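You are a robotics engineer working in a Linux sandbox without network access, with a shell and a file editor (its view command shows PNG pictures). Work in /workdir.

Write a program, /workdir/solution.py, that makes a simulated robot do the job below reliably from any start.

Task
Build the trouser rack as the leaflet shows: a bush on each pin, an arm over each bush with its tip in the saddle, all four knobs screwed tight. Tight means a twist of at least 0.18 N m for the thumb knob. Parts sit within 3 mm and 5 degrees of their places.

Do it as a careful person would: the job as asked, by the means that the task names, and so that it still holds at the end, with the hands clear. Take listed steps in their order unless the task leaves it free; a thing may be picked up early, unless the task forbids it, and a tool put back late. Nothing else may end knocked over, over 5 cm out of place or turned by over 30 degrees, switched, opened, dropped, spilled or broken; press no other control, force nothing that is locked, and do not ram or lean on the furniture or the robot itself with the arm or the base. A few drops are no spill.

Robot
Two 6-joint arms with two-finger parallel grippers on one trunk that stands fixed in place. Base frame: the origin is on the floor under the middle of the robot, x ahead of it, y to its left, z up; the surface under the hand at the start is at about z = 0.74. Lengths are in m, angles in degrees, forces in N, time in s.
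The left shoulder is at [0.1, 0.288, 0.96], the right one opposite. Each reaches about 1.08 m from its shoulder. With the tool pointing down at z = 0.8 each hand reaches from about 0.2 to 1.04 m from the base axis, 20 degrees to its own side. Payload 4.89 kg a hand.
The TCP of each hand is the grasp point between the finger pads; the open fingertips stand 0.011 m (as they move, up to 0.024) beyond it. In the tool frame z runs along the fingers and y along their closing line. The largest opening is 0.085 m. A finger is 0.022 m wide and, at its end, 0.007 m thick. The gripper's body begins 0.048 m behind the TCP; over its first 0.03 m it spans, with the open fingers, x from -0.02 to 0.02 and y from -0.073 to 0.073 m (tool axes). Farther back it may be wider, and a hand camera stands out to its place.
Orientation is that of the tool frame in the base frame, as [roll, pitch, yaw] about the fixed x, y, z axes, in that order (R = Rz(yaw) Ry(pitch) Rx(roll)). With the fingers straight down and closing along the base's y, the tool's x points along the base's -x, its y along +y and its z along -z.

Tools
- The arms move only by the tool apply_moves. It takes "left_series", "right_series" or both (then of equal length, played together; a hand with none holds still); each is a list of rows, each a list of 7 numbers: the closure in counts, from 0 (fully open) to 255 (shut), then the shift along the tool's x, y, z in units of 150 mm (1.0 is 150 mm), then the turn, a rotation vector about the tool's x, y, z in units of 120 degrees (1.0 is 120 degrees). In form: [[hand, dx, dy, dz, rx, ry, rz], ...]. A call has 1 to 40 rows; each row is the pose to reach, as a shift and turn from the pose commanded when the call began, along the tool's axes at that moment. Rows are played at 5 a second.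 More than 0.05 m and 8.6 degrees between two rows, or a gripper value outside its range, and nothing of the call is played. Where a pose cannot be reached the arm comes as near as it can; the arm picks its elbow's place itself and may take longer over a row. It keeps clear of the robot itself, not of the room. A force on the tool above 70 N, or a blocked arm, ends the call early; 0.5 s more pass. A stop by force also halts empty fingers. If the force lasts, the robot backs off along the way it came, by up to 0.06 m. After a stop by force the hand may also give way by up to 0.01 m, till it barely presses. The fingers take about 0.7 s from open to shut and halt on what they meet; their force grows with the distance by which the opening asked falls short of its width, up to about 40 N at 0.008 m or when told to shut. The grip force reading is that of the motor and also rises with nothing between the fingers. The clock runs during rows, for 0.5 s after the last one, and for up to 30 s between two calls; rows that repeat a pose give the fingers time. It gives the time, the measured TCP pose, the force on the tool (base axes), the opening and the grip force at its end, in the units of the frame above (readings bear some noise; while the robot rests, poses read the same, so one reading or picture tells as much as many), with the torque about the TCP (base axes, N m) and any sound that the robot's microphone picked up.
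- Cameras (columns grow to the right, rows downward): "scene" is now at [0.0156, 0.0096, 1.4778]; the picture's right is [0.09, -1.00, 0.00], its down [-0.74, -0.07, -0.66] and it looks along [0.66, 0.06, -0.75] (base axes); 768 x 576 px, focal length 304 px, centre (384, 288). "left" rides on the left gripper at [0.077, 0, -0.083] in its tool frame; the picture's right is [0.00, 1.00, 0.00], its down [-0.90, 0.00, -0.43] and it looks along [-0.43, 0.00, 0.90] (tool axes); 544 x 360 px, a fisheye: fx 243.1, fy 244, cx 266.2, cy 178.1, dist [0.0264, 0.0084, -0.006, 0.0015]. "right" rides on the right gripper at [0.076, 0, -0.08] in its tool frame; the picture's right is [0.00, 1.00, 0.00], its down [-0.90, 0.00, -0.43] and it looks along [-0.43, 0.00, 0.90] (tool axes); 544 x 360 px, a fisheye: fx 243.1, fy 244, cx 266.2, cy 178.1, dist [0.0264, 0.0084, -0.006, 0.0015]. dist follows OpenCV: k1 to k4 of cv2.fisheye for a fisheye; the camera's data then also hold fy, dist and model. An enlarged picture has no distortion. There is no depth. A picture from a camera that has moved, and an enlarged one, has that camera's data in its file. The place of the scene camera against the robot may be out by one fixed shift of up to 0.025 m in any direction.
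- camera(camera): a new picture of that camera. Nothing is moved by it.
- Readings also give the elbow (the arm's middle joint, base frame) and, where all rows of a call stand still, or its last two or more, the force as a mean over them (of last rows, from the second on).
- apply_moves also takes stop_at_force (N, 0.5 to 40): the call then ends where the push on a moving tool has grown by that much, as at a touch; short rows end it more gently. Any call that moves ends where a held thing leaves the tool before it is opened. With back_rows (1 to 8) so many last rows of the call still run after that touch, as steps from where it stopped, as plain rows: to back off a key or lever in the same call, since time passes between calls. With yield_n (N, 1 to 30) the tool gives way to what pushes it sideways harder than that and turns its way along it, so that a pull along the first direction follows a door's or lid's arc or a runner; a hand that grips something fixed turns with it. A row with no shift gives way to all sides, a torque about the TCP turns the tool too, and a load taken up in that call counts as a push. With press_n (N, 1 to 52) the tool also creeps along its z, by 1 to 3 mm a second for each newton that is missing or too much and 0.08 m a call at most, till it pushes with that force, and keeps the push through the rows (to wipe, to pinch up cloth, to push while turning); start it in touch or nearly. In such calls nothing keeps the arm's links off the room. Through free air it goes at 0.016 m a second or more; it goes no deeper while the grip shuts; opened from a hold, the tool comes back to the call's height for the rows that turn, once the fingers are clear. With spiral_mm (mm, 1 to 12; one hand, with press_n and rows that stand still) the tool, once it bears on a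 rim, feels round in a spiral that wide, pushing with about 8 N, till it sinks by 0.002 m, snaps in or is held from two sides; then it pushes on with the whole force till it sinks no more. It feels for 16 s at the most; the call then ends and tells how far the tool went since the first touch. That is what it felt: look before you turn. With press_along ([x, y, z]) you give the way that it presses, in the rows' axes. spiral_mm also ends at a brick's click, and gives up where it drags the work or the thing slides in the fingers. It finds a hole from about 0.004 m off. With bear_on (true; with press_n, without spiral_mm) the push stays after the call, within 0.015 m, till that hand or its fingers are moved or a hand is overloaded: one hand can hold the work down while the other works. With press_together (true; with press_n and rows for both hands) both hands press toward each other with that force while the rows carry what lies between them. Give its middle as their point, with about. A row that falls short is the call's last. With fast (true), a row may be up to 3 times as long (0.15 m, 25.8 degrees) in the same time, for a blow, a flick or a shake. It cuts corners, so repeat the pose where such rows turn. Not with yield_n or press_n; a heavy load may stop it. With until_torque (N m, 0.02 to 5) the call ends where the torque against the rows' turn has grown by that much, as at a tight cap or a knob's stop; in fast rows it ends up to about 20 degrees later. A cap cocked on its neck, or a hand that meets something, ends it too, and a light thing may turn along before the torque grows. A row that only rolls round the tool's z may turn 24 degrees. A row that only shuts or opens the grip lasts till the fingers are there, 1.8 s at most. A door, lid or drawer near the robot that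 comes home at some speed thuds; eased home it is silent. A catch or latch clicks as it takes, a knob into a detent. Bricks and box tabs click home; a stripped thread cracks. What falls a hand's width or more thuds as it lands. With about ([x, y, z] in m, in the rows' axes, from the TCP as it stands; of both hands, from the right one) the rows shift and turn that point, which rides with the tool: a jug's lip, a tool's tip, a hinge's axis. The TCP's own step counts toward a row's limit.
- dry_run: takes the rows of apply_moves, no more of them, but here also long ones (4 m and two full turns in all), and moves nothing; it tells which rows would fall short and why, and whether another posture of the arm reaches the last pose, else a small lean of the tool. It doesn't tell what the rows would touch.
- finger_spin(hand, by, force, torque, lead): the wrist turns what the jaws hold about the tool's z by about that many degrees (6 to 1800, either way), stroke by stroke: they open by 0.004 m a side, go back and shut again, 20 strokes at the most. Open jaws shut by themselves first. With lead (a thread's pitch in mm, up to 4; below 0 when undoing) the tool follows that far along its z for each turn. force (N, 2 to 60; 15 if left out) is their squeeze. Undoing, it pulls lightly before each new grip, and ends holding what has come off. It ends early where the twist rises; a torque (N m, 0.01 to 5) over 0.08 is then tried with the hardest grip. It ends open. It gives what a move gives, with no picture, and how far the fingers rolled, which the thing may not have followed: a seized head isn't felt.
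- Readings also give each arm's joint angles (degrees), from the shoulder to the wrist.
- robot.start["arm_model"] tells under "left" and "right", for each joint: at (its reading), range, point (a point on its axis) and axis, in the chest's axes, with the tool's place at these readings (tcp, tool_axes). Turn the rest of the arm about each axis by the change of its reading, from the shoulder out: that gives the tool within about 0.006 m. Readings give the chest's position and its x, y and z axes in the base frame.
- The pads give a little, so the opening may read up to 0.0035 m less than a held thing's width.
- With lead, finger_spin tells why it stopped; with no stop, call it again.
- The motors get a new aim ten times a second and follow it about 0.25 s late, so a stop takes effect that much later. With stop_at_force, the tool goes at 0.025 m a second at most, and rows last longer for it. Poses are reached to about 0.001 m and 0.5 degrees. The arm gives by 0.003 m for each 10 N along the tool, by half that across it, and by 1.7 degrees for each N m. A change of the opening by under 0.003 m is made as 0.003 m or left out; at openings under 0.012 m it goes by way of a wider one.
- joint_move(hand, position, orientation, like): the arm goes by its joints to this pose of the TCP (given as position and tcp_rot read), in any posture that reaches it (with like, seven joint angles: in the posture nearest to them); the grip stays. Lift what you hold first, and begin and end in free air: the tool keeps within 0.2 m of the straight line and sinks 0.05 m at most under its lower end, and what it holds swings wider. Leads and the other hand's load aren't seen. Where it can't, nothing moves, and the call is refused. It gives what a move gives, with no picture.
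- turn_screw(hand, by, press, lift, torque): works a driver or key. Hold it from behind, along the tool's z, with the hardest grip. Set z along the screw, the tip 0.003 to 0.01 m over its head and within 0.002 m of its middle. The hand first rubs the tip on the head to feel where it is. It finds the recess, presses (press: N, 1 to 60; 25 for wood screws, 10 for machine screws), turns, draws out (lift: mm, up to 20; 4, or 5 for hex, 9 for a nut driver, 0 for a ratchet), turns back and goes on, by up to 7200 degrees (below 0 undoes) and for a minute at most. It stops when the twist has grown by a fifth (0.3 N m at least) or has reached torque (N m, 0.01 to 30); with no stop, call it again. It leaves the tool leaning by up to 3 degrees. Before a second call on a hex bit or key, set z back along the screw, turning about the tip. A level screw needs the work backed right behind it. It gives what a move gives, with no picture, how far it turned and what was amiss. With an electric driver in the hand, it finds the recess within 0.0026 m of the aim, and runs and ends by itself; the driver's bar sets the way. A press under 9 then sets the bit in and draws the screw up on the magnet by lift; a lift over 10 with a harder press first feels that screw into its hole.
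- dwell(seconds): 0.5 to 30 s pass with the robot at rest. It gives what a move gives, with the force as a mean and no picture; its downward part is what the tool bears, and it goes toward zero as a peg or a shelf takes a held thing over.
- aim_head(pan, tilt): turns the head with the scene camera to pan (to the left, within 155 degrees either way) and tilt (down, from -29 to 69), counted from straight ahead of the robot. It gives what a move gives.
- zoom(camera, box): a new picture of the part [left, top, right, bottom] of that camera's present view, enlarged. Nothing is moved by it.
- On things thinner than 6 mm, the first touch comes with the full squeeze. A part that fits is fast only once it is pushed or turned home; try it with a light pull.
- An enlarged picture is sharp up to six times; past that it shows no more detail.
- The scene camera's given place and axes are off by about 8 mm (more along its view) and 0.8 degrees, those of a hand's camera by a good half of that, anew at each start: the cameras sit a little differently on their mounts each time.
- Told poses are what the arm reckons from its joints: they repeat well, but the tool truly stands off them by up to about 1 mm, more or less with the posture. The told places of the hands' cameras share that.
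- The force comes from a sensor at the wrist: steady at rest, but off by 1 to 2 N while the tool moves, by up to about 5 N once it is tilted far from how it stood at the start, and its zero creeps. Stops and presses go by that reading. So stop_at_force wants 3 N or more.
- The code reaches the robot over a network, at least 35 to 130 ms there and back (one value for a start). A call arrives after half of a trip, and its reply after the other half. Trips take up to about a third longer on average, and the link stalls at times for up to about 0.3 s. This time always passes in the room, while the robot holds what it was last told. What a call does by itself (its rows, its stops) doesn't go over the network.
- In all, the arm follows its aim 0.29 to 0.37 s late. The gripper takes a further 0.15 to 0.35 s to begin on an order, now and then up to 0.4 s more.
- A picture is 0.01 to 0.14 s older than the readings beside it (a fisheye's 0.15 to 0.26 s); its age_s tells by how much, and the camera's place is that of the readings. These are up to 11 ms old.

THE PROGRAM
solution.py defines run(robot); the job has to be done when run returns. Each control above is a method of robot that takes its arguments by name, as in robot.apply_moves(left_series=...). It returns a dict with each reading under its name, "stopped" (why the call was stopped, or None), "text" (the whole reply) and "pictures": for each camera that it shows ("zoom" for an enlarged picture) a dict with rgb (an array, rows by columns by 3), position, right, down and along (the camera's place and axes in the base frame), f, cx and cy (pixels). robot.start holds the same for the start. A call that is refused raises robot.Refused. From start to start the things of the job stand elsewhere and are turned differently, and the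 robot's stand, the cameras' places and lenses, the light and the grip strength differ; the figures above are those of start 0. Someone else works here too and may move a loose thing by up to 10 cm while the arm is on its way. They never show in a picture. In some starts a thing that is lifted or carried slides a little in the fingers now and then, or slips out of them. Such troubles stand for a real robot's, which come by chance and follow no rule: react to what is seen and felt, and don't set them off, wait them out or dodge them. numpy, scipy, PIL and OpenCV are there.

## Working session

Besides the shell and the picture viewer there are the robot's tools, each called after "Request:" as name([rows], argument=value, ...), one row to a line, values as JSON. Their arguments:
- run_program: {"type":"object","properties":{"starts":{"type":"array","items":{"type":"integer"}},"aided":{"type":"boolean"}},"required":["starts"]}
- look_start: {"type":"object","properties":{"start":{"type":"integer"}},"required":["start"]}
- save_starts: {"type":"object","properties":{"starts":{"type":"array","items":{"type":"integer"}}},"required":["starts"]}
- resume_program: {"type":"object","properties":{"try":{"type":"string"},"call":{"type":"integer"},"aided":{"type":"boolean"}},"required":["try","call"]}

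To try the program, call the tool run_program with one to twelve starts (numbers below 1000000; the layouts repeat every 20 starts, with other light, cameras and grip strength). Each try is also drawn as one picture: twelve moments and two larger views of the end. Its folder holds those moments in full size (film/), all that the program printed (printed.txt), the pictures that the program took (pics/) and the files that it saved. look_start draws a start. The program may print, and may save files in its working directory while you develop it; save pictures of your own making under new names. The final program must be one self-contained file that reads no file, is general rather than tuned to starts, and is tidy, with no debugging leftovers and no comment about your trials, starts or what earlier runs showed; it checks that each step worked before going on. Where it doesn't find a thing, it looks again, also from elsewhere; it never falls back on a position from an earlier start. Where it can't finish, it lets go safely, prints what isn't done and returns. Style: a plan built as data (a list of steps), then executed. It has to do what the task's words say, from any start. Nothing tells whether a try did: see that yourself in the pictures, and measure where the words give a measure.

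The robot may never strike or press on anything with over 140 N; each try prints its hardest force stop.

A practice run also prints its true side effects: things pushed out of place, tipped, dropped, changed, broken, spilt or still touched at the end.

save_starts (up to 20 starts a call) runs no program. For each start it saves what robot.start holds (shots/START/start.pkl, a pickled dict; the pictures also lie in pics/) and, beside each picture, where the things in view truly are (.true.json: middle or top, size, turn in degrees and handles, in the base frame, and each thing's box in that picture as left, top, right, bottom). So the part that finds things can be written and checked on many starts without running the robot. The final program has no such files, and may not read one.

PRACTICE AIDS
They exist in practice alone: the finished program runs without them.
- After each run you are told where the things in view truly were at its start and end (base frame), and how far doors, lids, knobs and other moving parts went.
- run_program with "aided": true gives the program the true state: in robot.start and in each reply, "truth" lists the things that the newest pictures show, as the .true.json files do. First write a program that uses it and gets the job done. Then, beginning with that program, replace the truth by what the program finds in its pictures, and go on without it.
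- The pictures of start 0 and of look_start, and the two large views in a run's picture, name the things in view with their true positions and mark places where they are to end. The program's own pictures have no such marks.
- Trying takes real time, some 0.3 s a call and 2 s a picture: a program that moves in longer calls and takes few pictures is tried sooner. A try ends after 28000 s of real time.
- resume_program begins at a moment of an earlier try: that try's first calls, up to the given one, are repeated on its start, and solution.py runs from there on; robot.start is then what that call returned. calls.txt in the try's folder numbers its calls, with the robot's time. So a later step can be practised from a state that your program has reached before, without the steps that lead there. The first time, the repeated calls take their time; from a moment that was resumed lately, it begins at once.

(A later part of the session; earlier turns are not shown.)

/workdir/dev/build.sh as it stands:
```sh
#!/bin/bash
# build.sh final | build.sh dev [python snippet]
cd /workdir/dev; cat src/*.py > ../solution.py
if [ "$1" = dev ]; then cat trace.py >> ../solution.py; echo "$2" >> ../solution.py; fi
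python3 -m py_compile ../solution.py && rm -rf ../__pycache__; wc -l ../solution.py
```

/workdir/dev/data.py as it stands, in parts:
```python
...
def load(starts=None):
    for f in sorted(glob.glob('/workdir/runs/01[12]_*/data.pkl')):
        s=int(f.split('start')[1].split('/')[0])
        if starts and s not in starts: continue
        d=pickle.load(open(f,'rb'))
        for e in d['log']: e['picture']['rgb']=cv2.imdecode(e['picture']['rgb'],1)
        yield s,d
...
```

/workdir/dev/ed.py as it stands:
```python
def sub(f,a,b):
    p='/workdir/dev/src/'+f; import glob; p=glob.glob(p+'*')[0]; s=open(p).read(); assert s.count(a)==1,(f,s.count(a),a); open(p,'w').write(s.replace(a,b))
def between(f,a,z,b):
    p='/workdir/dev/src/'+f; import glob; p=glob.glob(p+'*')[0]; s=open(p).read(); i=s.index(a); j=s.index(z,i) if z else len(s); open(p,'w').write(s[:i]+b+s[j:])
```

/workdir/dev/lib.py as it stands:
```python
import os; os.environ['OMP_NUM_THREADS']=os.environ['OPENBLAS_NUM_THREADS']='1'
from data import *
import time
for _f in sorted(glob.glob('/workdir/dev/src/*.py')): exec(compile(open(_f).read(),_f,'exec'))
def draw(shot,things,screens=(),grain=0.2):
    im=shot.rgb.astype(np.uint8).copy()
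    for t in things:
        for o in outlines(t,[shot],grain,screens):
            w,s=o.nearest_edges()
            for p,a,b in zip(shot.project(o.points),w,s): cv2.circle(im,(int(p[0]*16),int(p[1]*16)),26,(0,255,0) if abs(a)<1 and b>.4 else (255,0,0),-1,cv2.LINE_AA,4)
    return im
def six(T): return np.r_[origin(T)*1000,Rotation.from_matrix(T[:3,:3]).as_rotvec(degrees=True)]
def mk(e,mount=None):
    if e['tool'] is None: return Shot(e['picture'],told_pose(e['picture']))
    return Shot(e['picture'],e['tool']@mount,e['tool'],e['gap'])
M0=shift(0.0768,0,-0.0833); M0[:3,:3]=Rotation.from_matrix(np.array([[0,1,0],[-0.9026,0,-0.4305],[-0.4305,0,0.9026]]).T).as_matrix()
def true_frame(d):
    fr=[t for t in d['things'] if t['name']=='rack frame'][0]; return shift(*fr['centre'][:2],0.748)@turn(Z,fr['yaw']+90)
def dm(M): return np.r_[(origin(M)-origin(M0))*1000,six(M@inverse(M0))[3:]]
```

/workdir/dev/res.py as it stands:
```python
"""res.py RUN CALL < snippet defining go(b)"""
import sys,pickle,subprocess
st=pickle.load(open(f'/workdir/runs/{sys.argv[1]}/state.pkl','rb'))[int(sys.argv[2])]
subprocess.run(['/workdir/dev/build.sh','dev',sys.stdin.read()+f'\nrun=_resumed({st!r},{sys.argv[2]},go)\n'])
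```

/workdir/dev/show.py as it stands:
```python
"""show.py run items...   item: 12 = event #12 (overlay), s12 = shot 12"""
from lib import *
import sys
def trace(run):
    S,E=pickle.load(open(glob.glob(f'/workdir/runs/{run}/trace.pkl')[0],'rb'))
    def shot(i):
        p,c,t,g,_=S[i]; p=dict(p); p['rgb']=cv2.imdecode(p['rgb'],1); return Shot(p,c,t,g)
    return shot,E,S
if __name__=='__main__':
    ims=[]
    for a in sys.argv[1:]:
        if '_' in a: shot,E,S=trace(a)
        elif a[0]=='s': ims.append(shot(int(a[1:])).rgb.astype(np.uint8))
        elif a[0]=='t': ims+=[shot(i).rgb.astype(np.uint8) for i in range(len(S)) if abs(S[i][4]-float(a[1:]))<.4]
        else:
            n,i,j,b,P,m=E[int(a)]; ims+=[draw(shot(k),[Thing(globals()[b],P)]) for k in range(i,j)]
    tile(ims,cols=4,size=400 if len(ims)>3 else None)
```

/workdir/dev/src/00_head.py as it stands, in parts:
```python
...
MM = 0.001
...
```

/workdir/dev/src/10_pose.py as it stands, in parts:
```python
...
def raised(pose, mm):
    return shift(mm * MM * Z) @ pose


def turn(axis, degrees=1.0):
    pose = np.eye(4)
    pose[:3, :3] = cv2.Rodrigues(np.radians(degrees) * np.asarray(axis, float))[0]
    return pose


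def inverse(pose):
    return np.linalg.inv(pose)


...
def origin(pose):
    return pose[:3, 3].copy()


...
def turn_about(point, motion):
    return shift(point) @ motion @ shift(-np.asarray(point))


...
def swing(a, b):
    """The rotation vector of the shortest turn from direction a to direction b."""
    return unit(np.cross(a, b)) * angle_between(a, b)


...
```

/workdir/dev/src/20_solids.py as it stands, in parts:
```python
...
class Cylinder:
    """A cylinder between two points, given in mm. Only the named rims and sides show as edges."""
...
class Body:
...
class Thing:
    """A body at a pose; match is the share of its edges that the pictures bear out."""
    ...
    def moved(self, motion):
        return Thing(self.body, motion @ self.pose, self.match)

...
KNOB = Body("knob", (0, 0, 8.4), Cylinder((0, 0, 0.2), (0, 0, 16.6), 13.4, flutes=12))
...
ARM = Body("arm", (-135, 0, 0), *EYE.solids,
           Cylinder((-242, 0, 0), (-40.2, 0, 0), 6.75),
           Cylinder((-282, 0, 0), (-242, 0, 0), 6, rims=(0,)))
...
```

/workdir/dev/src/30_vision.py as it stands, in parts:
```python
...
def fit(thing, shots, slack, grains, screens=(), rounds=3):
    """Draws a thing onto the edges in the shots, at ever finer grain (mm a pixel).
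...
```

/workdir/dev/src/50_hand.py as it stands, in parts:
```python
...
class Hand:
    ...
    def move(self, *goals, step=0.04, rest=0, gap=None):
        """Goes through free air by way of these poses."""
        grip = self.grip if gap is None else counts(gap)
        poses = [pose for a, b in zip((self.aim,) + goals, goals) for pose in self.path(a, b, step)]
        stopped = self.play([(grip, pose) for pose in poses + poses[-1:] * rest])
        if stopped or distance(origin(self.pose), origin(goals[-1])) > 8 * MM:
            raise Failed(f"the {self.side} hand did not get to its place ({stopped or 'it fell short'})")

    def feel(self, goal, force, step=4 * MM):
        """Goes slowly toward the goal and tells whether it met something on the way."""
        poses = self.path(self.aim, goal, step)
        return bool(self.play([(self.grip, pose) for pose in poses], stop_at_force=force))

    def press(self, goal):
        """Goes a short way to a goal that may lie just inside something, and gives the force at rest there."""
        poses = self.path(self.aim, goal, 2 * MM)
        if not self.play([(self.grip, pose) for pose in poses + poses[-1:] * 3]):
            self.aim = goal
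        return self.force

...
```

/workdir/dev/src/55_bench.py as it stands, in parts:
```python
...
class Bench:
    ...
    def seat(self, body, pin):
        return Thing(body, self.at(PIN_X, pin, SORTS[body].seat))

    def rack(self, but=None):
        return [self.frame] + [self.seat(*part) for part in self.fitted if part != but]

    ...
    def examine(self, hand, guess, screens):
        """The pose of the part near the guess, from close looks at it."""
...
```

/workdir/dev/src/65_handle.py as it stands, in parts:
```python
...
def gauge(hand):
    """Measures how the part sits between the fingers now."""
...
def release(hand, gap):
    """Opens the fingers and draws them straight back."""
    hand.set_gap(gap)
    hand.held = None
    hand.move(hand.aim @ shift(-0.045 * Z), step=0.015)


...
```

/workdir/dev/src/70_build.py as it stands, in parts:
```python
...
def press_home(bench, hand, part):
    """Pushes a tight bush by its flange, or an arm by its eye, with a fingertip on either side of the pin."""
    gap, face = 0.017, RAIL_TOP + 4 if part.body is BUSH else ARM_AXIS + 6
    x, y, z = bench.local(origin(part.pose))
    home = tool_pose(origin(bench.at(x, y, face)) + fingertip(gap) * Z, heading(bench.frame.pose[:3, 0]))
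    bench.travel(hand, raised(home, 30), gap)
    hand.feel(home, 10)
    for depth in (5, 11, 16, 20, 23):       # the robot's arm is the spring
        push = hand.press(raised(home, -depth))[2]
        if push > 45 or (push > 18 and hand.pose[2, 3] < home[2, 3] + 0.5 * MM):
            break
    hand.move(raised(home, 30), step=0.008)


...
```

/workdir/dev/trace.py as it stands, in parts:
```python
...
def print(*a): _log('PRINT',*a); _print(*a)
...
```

```bash
cd /workdir; cat runs/020_start3/log.txt | cut -c1-130; cd dev; python3 show.py 020_start3 s0 s1 s2 s3 s4 s5 s6 s7
```

```text
 479.4 press F [ 0.1 -0.8 -0.3] err [0.33 0.   0.11]
 482.1 (0, 0, 0) [ 0.23  0.   -0.09] [0.5 0.3 0.3] [0.07, 0.04, 0.03]
 483.7 (0, 0, 1) [ 0.33  0.   -0.39] [0.  0.2 0.5] [0.06, -0.04, 0.03]
 485.2 (0, 0, 2) [ 0.63  0.   -0.89] [0.1 0.2 2.4] [0.06, -0.18, 0.04]
 489.1 (-1, 0, 0) [-0.47  0.3  -0.19] [ 0.7  0.6 -0.1] [0.04, 0.0, 0.02]
 490.6 (-1, 0, 1) [-0.27  0.2  -0.79] [0.1 0.6 1.6] [0.01, -0.13, 0.01]
 494.5 (-2, 0, 0) [-0.77  0.2   0.31] [3.5 0.6 0.5] [0.02, -0.11, 0.05]
 496.0 (-2, 0, 1) [-0.77  0.3  -0.59] [3.9 0.6 0.1] [0.01, -0.09, 0.06]
 497.5 (-2, 0, 2) [-0.87  0.3  -1.09] [2.9 0.4 1.2] [0.03, -0.19, 0.05]
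 501.4 (-1, -1, 0) [-0.57 -0.7   0.11] [ 0.4  0.5 -0.3] [0.01, 0.02, 0.0]
 502.9 (-1, -1, 1) [-0.67 -0.7  -0.79] [-0.3  0.5  0.2] [-0.01, -0.1, 0.0]
 504.5 (-1, -1, 2) [-0.57 -0.6  -1.09] [-0.1  0.2  2.1] [0.05, -0.21, 0.0]
 508.3 (-1, 1, 0) [-0.37  0.5   0.51] [ 0.8 -1.4 -0.4] [-0.06, 0.01, -0.12]
 509.9 (-1, 1, 1) [-0.27  0.7  -0.89] [ 0.2 -0.6 -0.3] [-0.02, -0.02, -0.04]
 511.4 (-1, 1, 2) [-0.27  0.6  -1.19] [-0.2 -0.1  2. ] [-0.02, -0.17, -0.03]
 515.3 (1, 0, 0) [0.73 0.   0.31] [-3.3 -0.1  0.7] [-0.04, 0.0, -0.04]
 516.8 (1, 0, 1) [ 0.93  0.2  -0.59] [-2.8 -0.2 -0.4] [0.03, 0.05, -0.01]
 518.3 (1, 0, 2) [ 0.73  0.2  -1.09] [-1.4  0.1  2. ] [0.01, -0.16, 0.01]
 522.2 (0, -1, 0) [ 0.63 -0.7   0.41] [-0.3  1.2  0. ] [-0.01, 0.02, 0.04]
 523.7 (0, -1, 1) [ 0.73 -0.4  -0.59] [0.  0.8 0.1] [0.01, 0.02, 0.03]
 525.2 (0, -1, 2) [ 0.63 -0.3  -0.99] [-0.4  0.7  2.3] [0.0, -0.13, 0.02]
 529.1 (0, 1, 0) [ 0.23  0.6  -0.19] [-0.4 -0.6 -0.3] [0.05, 0.01, -0.04]
 530.6 (0, 1, 1) [ 0.33  0.5  -0.89] [-0.3 -0.1  0.8] [0.03, -0.06, -0.03]
 532.2 (0, 1, 2) [ 0.33  1.   -1.09] [ 0.2 -1.8  1.5] [-0.06, -0.14, -0.16]
 536.1 (0, -2, 0) [ 0.13 -1.6   0.11] [-0.1  3.3  0.4] [0.11, -0.02, 0.22]
 537.6 (0, -2, 1) [ 0.13 -1.4  -0.89] [-0.1  2.2  0.3] [0.0, -0.01, 0.14]
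 539.1 (0, -2, 2) [ 0.03 -1.7  -1.19] [-0.3  3.1  2. ] [0.08, -0.14, 0.21]
 543.0 (0, 2, 0) [0.03 1.6  0.31] [-0.8 -2.8  0.5] [-0.05, -0.08, -0.22]
 544.5 (0, 2, 1) [ 0.23  1.6  -0.29] [-0.7 -3.4  0.2] [0.0, -0.07, -0.24]
 546.1 (0, 2, 2) [ 0.23  1.6  -0.79] [-1.  -3.2  1.2] [-0.07, -0.03, -0.19]
 547.2 gauge #0 [-69.4   -0.47  12.37] axis [ 0.7  1.  -0.1] gap 13.7 m 0.75 | truth d[-0.1 -1.3  0.4] t0
```

View /tmp/m.png

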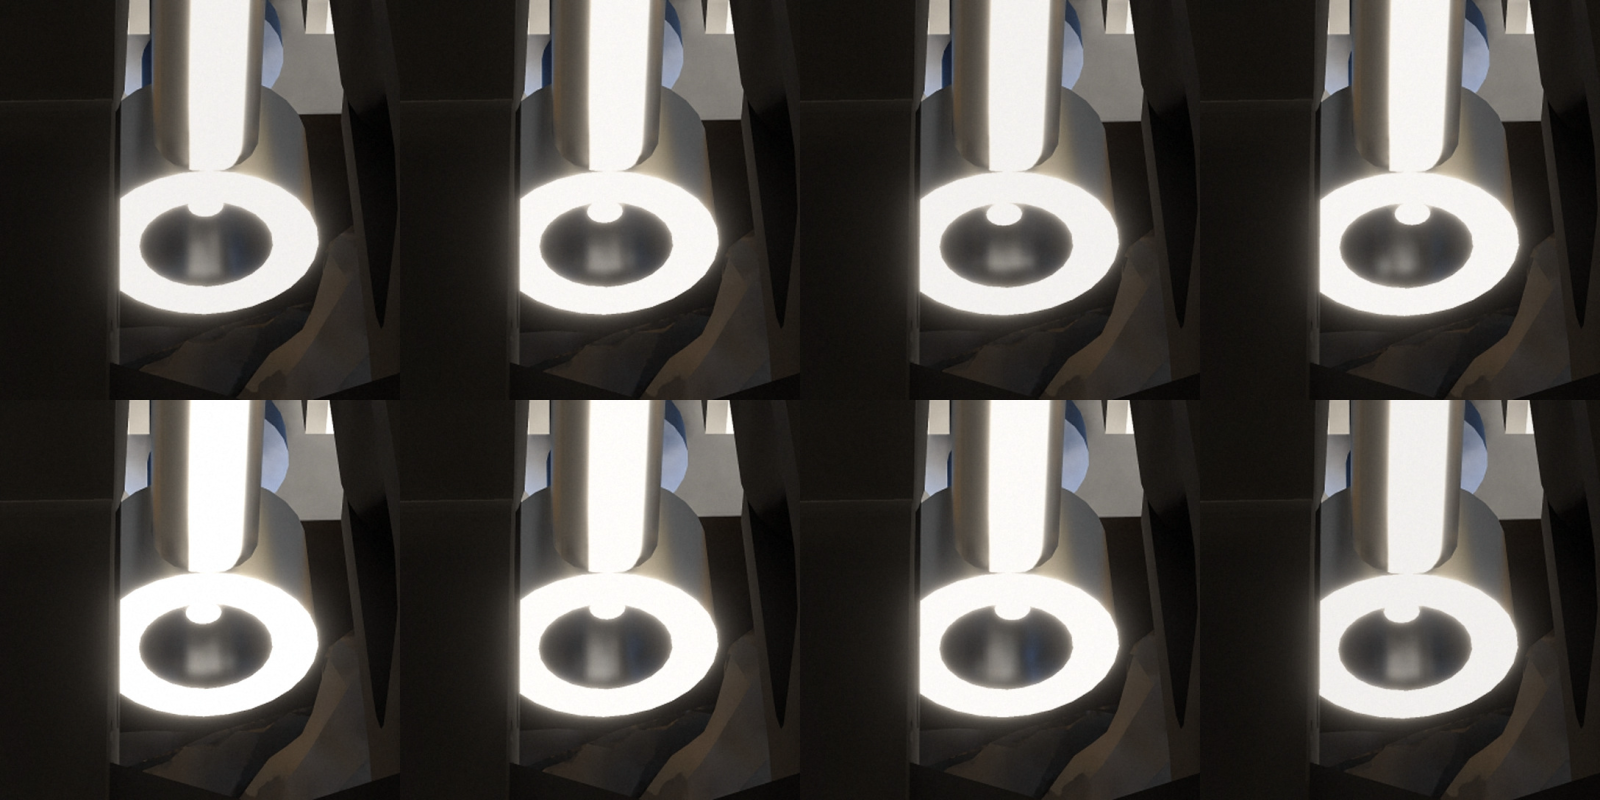

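```bash
cd /workdir/dev
python3 - <<'E'
from ed import *
sub('70','''    hand.move(raised(home, 30), step=0.008)
''','''    hand.press(raised(hand.pose, -1))
    release(hand, gap + 0.012)
''')
E
python3 res.py 019_start3 278 <<'E'
def go(b):
    h=b.hands['right']; top=raised(h.aim,-2.5)
    h.feel(raised(top,-12.6),6,step=1.5*MM)
    gauge(h)
    release(h,.026)
    part=b.examine(h,b.seat(ARM,-135),b.rack())
    press_home(b,h,part)
    part=b.examine(h,b.seat(ARM,-135),b.rack())
E
```

```text
1446 ../solution.py
```

Request:
resume_program(try="019_start3", call=278, aided=true)

```text
start 3: the program ran to its end; ended at 508 s after 22 calls; force stops 0; side effects: none; picture: runs/021_start3/film.png
truly, at the start (base frame, m): rack frame middle [0.525, 0.01, 0.775], turned -90.0 degrees; nylon bush middle [0.37, 0.245, 0.756], turned 110.0 degrees; trouser arm middle [0.525, 0.325, 0.762], turned -90.0 degrees; nylon bush middle [0.418, 0.262, 0.756], turned -167.0 degrees; trouser arm middle [0.525, 0.39, 0.762], turned -90.0 degrees; nylon bush middle [0.37, -0.257, 0.756], turned -39.0 degrees; trouser arm middle [0.525, -0.305, 0.762], turned -90.0 degrees; nylon bush middle [0.542, -0.419, 0.756], turned -167.0 degrees; trouser arm middle [0.525, -0.37, 0.762], turned -90.0 degrees; thumb knob middle [0.534, 0.275, 0.756], turned 126.0 degrees; thumb knob middle [0.596, 0.264, 0.756], turned -171.0 degrees; thumb knob middle [0.514, -0.234, 0.756], turned -102.0 degrees; thumb knob middle [0.619, -0.414, 0.756], turned -29.0 degrees; cream work board middle [0.525, 0.01, 0.748], turned -90.0 degrees; white lounge t-shirt middle [0.838, -0.083, 0.784], its own corners (two of the hem, then the upper outer ends) [[0.932, -0.075, 0.743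], [0.828, -0.101, 0.742], [0.919, 0.046, 0.752], [0.907, -0.142, 0.741]], the middle of its top edge [0.728, -0.051, 0.745], 12% lying open; rack leaflet middle [0.885, -0.424, 0.873], turned -94.0 degrees
truly, at the end (base frame, m): rack frame middle [0.525, 0.01, 0.775], turned -90.0 degrees; nylon bush middle [0.657, 0.145, 0.786], turned 95.0 degrees; trouser arm middle [0.522, 0.145, 0.788], turned -90.0 degrees; nylon bush middle [0.657, 0.055, 0.786], turned 178.0 degrees; trouser arm middle [0.522, 0.054, 0.788], turned -90.0 degrees; nylon bush middle [0.658, -0.125, 0.786], turned -29.0 degrees; trouser arm middle [0.525, -0.305, 0.762], turned -90.0 degrees; nylon bush middle [0.657, -0.035, 0.786], turned -137.0 degrees; trouser arm middle [0.523, -0.125, 0.788], turned -90.0 degrees; thumb knob middle [0.534, 0.275, 0.756], turned 126.0 degrees; thumb knob middle [0.596, 0.264, 0.756], turned -171.0 degrees; thumb knob middle [0.514, -0.234, 0.756], turned -102.0 degrees; thumb knob middle [0.619, -0.414, 0.756], turned -29.0 degrees; cream work board middle [0.525, 0.01, 0.748], turned -90.0 degrees; white lounge t-shirt middle [0.838, -0.083, 0.784], its own corners (two of the hem, then the upper outer ends) [[0.932, -0.075, 0.743], [0.828, -0.101, 0.742], [0.919, 0.046, 0.752], [0.907, -0.142, 0.741]], the middle of its top edge [0.728, -0.051, 0.745], 12% lying open; rack leaflet middle [0.885, -0.424, 0.873], turned -94.0 degrees
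```

```bash
cd /workdir; cat runs/021_start3/log.txt | cut -c1-130; sed -n '/outer left knob tight/,$p' runs/019_start3/log.txt | grep -v "survey\|choose\|feel\|q6 -1[67]" | cut -c1-110
```

```text
 479.9 STOP call 281 stopped in row 8 (right hand): the force on the tool changed by as much as was asked; the commanded pose now 
 479.9 feel True F [ 0.8 -0.4 -0.5] err [ 0.3 -0.1  9.4]
 479.9 gauge #0 [-69.37  -0.05  10.37] axis [2.1 0.9 0.2] gap 13.2 m 0.73 | truth d[-0.8 -0.7  0.4] t2
 487.1 examine #1 arm [ 133.1 -134.6   51.2] tilt 2.3 hd 0.1 m 0.78 | truth d[ 0.1 -1.   0.1] t2
 492.8 STOP call 291 stopped in row 8 (right hand): the force on the tool changed by as much as was asked; the commanded pose now 
 492.8 feel True F [ 0.4 -0.6  1.8] err [0.2 0.  9.1]
 495.7 press F [-5.5 -0.8 23.7] err [ 0.31  0.   10.6 ]
 497.8 press F [-3.2 -0.5 24.6] err [ 0.31  0.2  10.6 ]
 500.2 press F [-1.6 -1.2  6.4] err [0.2 0.1 1.2]
 503.6 press_home None
 507.8 examine #2 arm [ 142.1 -137.7   29.7] tilt 9.0 hd 1.7 m 0.49 | truth d[ 10.4  -7.9 -29.4] t0
 938.5 carry_out ===== screw the outer left knob tight True  real 1656 call 578
 952.3 examine #73 knob [  9.6 264.5  -0.4] tilt 2.0 hd -9.0 m 0.38 | truth d[0.6 0.3 1. ] t0
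 963.0 gauge #74 [-0.09  0.27 26.97] axis [ -2.6  -1.  -14.8] gap 28.0 m 0.46 | truth d[ 1.1  0.3 -0.8] t0
 969.4 sight #75 pin [132.17  44.66   0.  ] m 0.44 frame [525.24  10.18 748.8    0.02]
 971.7 gauge #76 [-0.57  0.23 27.69] axis [ -2.5  -1.6 -15. ] gap 28.0 m 0.44 | truth d[ 2.  -0.4 -0.9] t3
 975.3 press F [ 1.2  0.9 -0.2] err [ 0.87  0.15 -0.04]
 981.4 press F [-2.4  0.1 -9.5] err [-0.9  -0.21 -3.19]
 982.9 press F [-3.  -2.2 -5.3] err [-0.9  -0.11 -1.79]
 982.9 start_thread True free [0.2 0.9 0.1]
 999.0 examine #77 knob [132.3  45.4  52.2] tilt 0.9 hd 0.7 m 0.53 | truth d[0.4 0.5 0.4] t0
 999.0 carry_out ===== put the knob on the inner left pin True  real 1762 call 611
1008.7 examine #78 knob [132.4  45.3  52.1] tilt 1.1 hd -89.4 m 0.52 | truth d[0.4 0.5 0.3] t0
1024.0 roll [132.2  45.5  77.1] q6 -144 F [-0.1 -0.1  0.3] T 0.02 gap 28.0
1034.8 roll [132.1  45.3  76.7] q6 -144 F [0.3 0.9 0.1] T 0.03 gap 28.0
1045.6 roll [132.5  45.4  75.8] q6 -144 F [ 0.9 -0.3  0. ] T 0.04 gap 28.0
1055.8 roll [132.5  45.5  75.2] q6 -144 F [0.8 0.9 3.5] T 0.04 gap 28.0
1066.2 roll [132.   45.3  74.1] q6 -144 F [0.4 1.2 3.5] T 0.01 gap 28.0
1076.8 roll [132.2  45.3  72.4] q6 -144 F [0.4 1.  0.6] T 0.04 gap 28.0
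1086.9 roll [132.3  45.3  71.9] q6 -144 F [0.7 0.9 0.1] T 0.03 gap 28.0
1095.1 STOP call 651 stopped in row 5 (left hand): the torque grew by the amount asked; the commanded pose is 
1095.1 roll [132.1  45.2  73. ] q6 98 F [-0.3  0.7  0.8] T 0.00 gap 26.9
1103.9 steady_torque -0.015 gap 27.2
1108.2 steady_torque 0.027 gap 27.2
1112.6 steady_torque 0.042 gap 27.2
1116.9 steady_torque 0.078 gap 27.2
1121.2 steady_torque 0.117 gap 27.2
1125.5 steady_torque 0.135 gap 26.9
1129.8 steady_torque 0.138 gap 27.2
1134.2 steady_torque 0.190 gap 27.2
1138.5 steady_torque 0.205 gap 27.2
1142.8 steady_torque 0.217 gap 27.2
1147.1 steady_torque 0.265 gap 27.2
1151.4 steady_torque 0.320 gap 27.2
1151.4 pull_tight 0.32
1162.1 examine #79 knob [132.5  45.4  46. ] tilt 1.1 hd 7.9 m 0.45 | truth d[0.6 0.5 0.2] t0
1162.1 carry_out ===== screw the inner left knob tight True  real 2274 call 710
1182.9 examine #80 knob [  93.2 -425.1   -0.5] tilt 0.9 hd 45.8 m 0.47 | truth d[-0.5 -0.8  0.7] t0
1194.0 gauge #81 [-1.18 -0.29 26.6 ] axis [-2.7  1.5 44.3] gap 28.0 m 0.43 | truth d[ 0.4 -0.7  0.1] t0
1201.3 sight #82 pin [ 132.11 -134.51    0.  ] m 0.54 frame [524.86   9.1  748.43   0.02]
1203.6 gauge #83 [-1.55 -0.23 27.22] axis [-3.6  0.5 44.8] gap 28.0 m 0.43 | truth d[ 1.6 -0.8 -1.4] t3
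1207.3 press F [ 1.7 -0.7  0.1] err [ 0.03  0.55 -0.39]
1213.3 press F [ 1.8  2.6 -5.7] err [ 0.19  0.67 -2.59]
1214.9 press F [ 2.   3.3 -4. ] err [ 0.19  0.57 -1.19]
1214.9 start_thread True free [ 0.8 -0.3  0.6]
1229.7 examine #84 knob [ 132.2 -134.3   52.1] tilt 0.7 hd 135.4 m 0.45 | truth d[ 0.  -1.1 -0.1] t0
1229.7 carry_out ===== put the knob on the outer right pin True  real 2378 call 744
1239.7 examine #85 knob [ 132.3 -134.4   52.1] tilt 0.9 hd 135.3 m 0.44 | truth d[ 0.1 -1.2 -0.1] t0
1255.2 roll [ 132.5 -133.8   77.5] q6 164 F [ 1.2 -0.4  0.5] T 0.05 gap 28.0
1266.0 roll [ 132.4 -134.    76.6] q6 164 F [ 1.2 -0.7  0.5] T 0.04 gap 28.0
1277.6 roll [ 132.1 -133.9   75.6] q6 164 F [ 0.8 -0.3  0.3] T 0.04 gap 28.0
1289.1 roll [ 132.  -134.5   74.5] q6 164 F [-0.6  0.7  0.8] T 0.05 gap 28.0
1301.1 roll [ 132.3 -134.3   73.8] q6 164 F [1.1 0.  3.7] T 0.05 gap 28.0
1312.4 roll [ 132.1 -134.4   72.3] q6 164 F [0.6 0.  0.2] T 0.04 gap 28.0
1321.4 STOP call 780 stopped in row 4 (right hand): the torque grew by the amount asked; the commanded pose is
1321.4 roll [ 132.1 -134.2   72.5] q6 -108 F [ 0.3 -0.6  1.3] T -0.10 gap 28.0
1330.4 steady_torque 0.098 gap 28.0
1334.7 steady_torque 0.090 gap 28.0
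1339.1 steady_torque 0.113 gap 28.0
1343.4 steady_torque 0.110 gap 28.0
1347.7 steady_torque 0.020 gap 27.7
1352.9 steady_torque -0.087 gap 27.2
1357.2 steady_torque 0.165 gap 27.2
1361.5 steady_torque 0.152 gap 26.9
1366.0 steady_torque 0.193 gap 27.2
1370.3 steady_torque 0.207 gap 27.2
1374.6 steady_torque 0.225 gap 27.2
1379.0 steady_torque 0.277 gap 27.2
1383.3 steady_torque 0.302 gap 27.2
1383.3 pull_tight 0.2925
1395.8 examine #86 knob [ 131.6 -135.1   46.5] tilt 1.2 hd 135.7 m 0.44 | truth d[-0.6 -0.9  0.3] t0
1395.8 carry_out ===== screw the outer right knob tight True  real 2894 call 843
1410.4 examine #87 knob [ -11.1 -244.1   -0.1] tilt 0.7 hd 3.0 m 0.46 | truth d[-0.2 -0.9  0.7] t0
1424.1 gauge #88 [-0.25  0.06 27.24] axis [ -2.6  -2.  -44.1] gap 28.0 m 0.42 | truth d[ 1.2 -0.  -0.7] t0
1430.8 sight #89 pin [132.52 -45.34   0.  ] m 0.53 frame [524.67   8.89 748.78   0.02]
1433.2 gauge #90 [-0.29  0.04 27.15] axis [ -3.3  -1.9 -43.4] gap 28.0 m 0.41 | truth d[ 1.2 -0.4 -1.2] t3
1436.8 press F [-1.8 -0.6  1.3] err [-0.56 -0.16  0.35]
1442.9 press F [-1.   3.4 -3.3] err [-0.71  0.37 -2.18]
1444.4 press F [-1.8  3.2 -1. ] err [-0.71  0.37 -0.78]
1444.4 start_thread True free [ 0.5 -0.5  0.3]
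1457.1 examine #91 knob [132.1 -45.5  51.7] tilt 1.2 hd -33.8 m 0.46 | truth d[-0.4 -1.4 -0.2] t0
1457.1 carry_out ===== put the knob on the inner right pin True  real 2984 call 876
1467.1 examine #92 knob [132.2 -45.6  51.5] tilt 1.3 hd -3.6 m 0.47 | truth d[-0.3 -1.6 -0.4] t0
1483.7 roll [132.  -45.1  76.4] q6 160 F [ 1.  -0.5  0.1] T 0.05 gap 28.0
1494.9 roll [131.9 -45.1  75.6] q6 160 F [1.  0.5 0.6] T 0.06 gap 28.0
1504.9 roll [132.2 -45.2  75. ] q6 160 F [1.3 1.4 0.3] T 0.05 gap 28.0
1516.9 roll [132.2 -45.4  74.1] q6 160 F [1.1 0.1 0.3] T 0.06 gap 28.0
1528.1 roll [132.  -45.3  73.1] q6 160 F [ 1.4 -0.5  0.6] T 0.05 gap 28.0
1538.5 roll [132.3 -45.5  72.2] q6 160 F [1.6 2.4 0.9] T 0.06 gap 28.0
1546.4 STOP call 912 stopped in row 4 (right hand): the torque grew by the amount asked; the commanded pose is
1546.4 roll [132.  -45.5  71.8] q6 -104 F [ 1.4  0.6 -0.3] T -0.12 gap 28.0
1554.7 steady_torque 0.152 gap 28.0
1559.0 steady_torque 0.150 gap 28.0
1563.3 steady_torque 0.130 gap 28.0
1567.7 steady_torque 0.058 gap 27.7
1572.0 steady_torque 0.065 gap 27.2
1576.3 steady_torque 0.157 gap 27.2
1580.8 steady_torque 0.177 gap 26.9
1585.1 steady_torque 0.213 gap 27.2
1589.4 steady_torque 0.253 gap 27.2
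1593.7 steady_torque 0.282 gap 27.2
1598.0 steady_torque 0.315 gap 27.2
1598.0 pull_tight 0.2849999999999999
1610.2 examine #93 knob [132.1 -46.   45.8] tilt 1.0 hd -3.7 m 0.45 | truth d[-0.3 -1.  -0. ] t0
1610.2 carry_out ===== screw the inner right knob tight True  real 3456 call 967
1618.0 carry_out ===== take the hands clear True  real 3460 call 968
1618.0 PRINT The rack is built: four bushes, four arms, four knobs screwed tight.
```

```bash
cd /workdir/dev
python3 show.py 021_start3 2 019_start3 66 68 81 83 65 72
```

```text
(no output)
```

View /tmp/m.png

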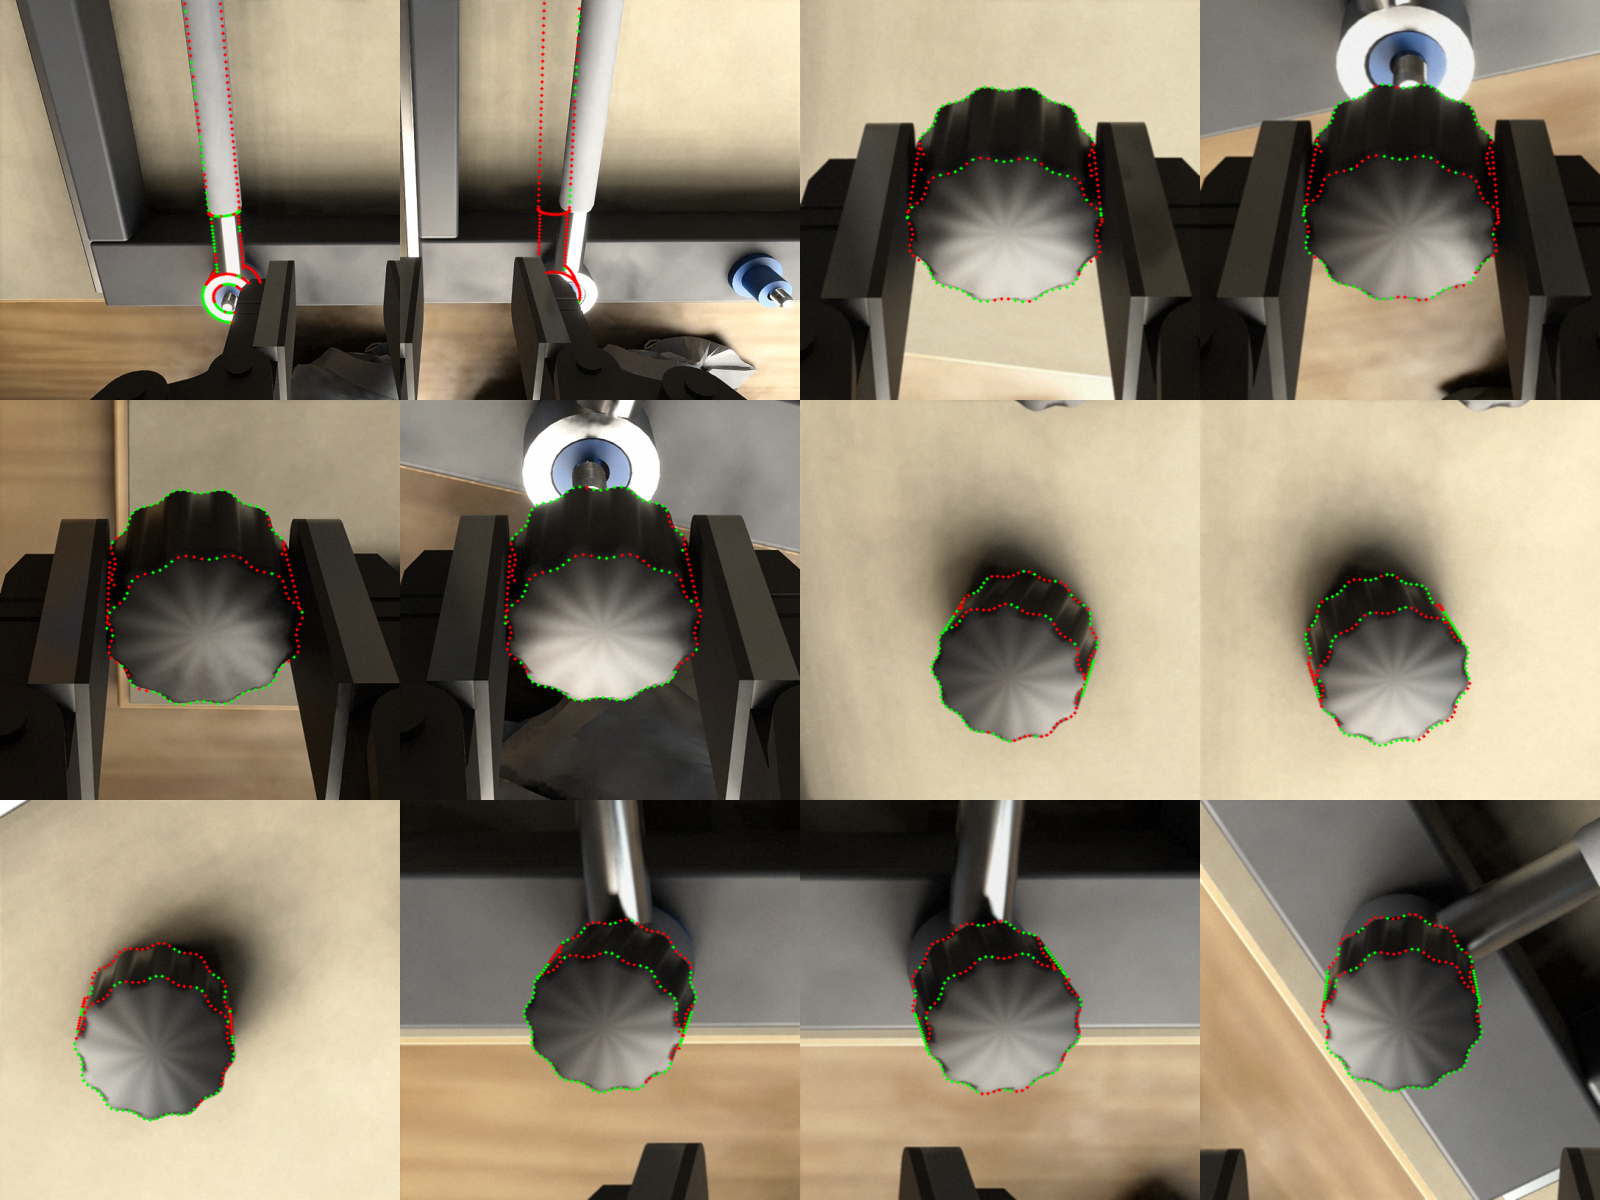

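```bash
cd /workdir/dev
cat > t_knob.py <<'E'
from show import *
shot,E,S=trace('019_start3'); cases=[]
for k in (66,74,81,88,65,73,80,87,72,79,86,70,84):
    n,i,j,b,P,m=E[k]; t=Thing(KNOB,P); t=t.moved(turn_about(t.middle,turn(swing(t.axis,Z)))); cases.append((n,[shot(q) for q in range(i,j)],t.pose))
MS=pickle.load(open('mounts.pkl','rb'))
def model(rt,rb,h):
    return Body('knob',(0,0,8.4),Cylinder((0,0,0.2),(0,0,8),rb,rims=(0,),flutes=12),Cylinder((0,0,7),(0,0,h),rt,rims=(1,),flutes=12))
def score(p,free=False):
    b=model(*p); r=[fit(Thing(b,P),sh,(1,1,1,0,0,3) if n!='gauge' else (.5,.5,.5,0,0,3),(.3,.15)) for n,sh,P in cases]
    if free:
        for t,(n,sh,P) in zip(r,cases):
            f=fit(t,sh,(2,2,2,5,5,3),(.3,.15)); T=inverse(sh[0].tool)@f.pose; print(n,origin(T)*1000,np.degrees(f.axis[:2]),'%.2f %.2f'%(t.match,f.match))
    return np.mean([t.match for t in r[:4]]),np.mean([t.match for t in r[4:]])
if __name__=='__main__':
  p=[13.4,13.4,16.6]
  for it in range(2):
    for i,ds in ((2,(-.8,-.4,0,.4,.8)),(0,(-.3,-.15,0,.15,.3)),(1,(-.3,0,.3))):
        r=[]
        for d in ds: q=list(p); q[i]+=d/(it+1); r.append((score(q),q))
        print(i,[np.round(s,2).tolist() for s,q in r]); p=max(r,key=lambda x:sum(x[0]))[1]; print(p,flush=True)
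  score(p,True)
E
timeout 550 python3 t_knob.py
```

```text
2 [[0.44, 0.53], [0.4, 0.48], [0.37, 0.46], [0.34, 0.47], [0.32, 0.45]]
[13.4, 13.4, 15.8]
0 [[0.38, 0.42], [0.41, 0.46], [0.44, 0.53], [0.48, 0.54], [0.47, 0.5]]
[13.55, 13.4, 15.8]
1 [[0.44, 0.45], [0.48, 0.54], [0.46, 0.48]]
[13.55, 13.4, 15.8]
2 [[0.49, 0.54], [0.49, 0.54], [0.48, 0.54], [0.46, 0.53], [0.43, 0.51]]
[13.55, 13.4, 15.4]
0 [[0.46, 0.56], [0.48, 0.56], [0.49, 0.54], [0.48, 0.51], [0.46, 0.47]]
[13.475000000000001, 13.4, 15.4]
1 [[0.46, 0.51], [0.48, 0.56], [0.47, 0.55]]
[13.475000000000001, 13.4, 15.4]
gauge [ 0.88  0.37 24.85] [ 4.59 -1.36] 0.37 0.38
gauge [ 0.55  0.34 25.08] [-0.27 -0.03] 0.50 0.50
gauge [-0.57 -0.15 24.81] [-0.07 -0.04] 0.52 0.52
gauge [ 0.38 -0.13 25.3 ] [0.22 0.01] 0.51 0.51
examine [ -9.71 -46.65 109.07] [0.47 0.36] 0.50 0.51
examine [ -9.1  -45.33 108.26] [0.01 0.55] 0.50 0.50
examine [-11.63 -44.87 107.6 ] [ 0.2  -0.19] 0.57 0.58
examine [ -9.55 -41.94 107.97] [0.35 0.12] 0.54 0.55
examine [ -0.01 -44.88  87.29] [-0.14  0.31] 0.55 0.56
examine [  0.2  -44.34  87.71] [ 0.02 -0.24] 0.56 0.57
examine [  0.82 -44.57  87.15] [ 0.07 -0.01] 0.59 0.58
examine [  0.05 -44.74  82.15] [0.24 0.05] 0.63 0.63
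examine [  0.02 -44.06  81.66] [ 0.22 -0.12] 0.60 0.61
```

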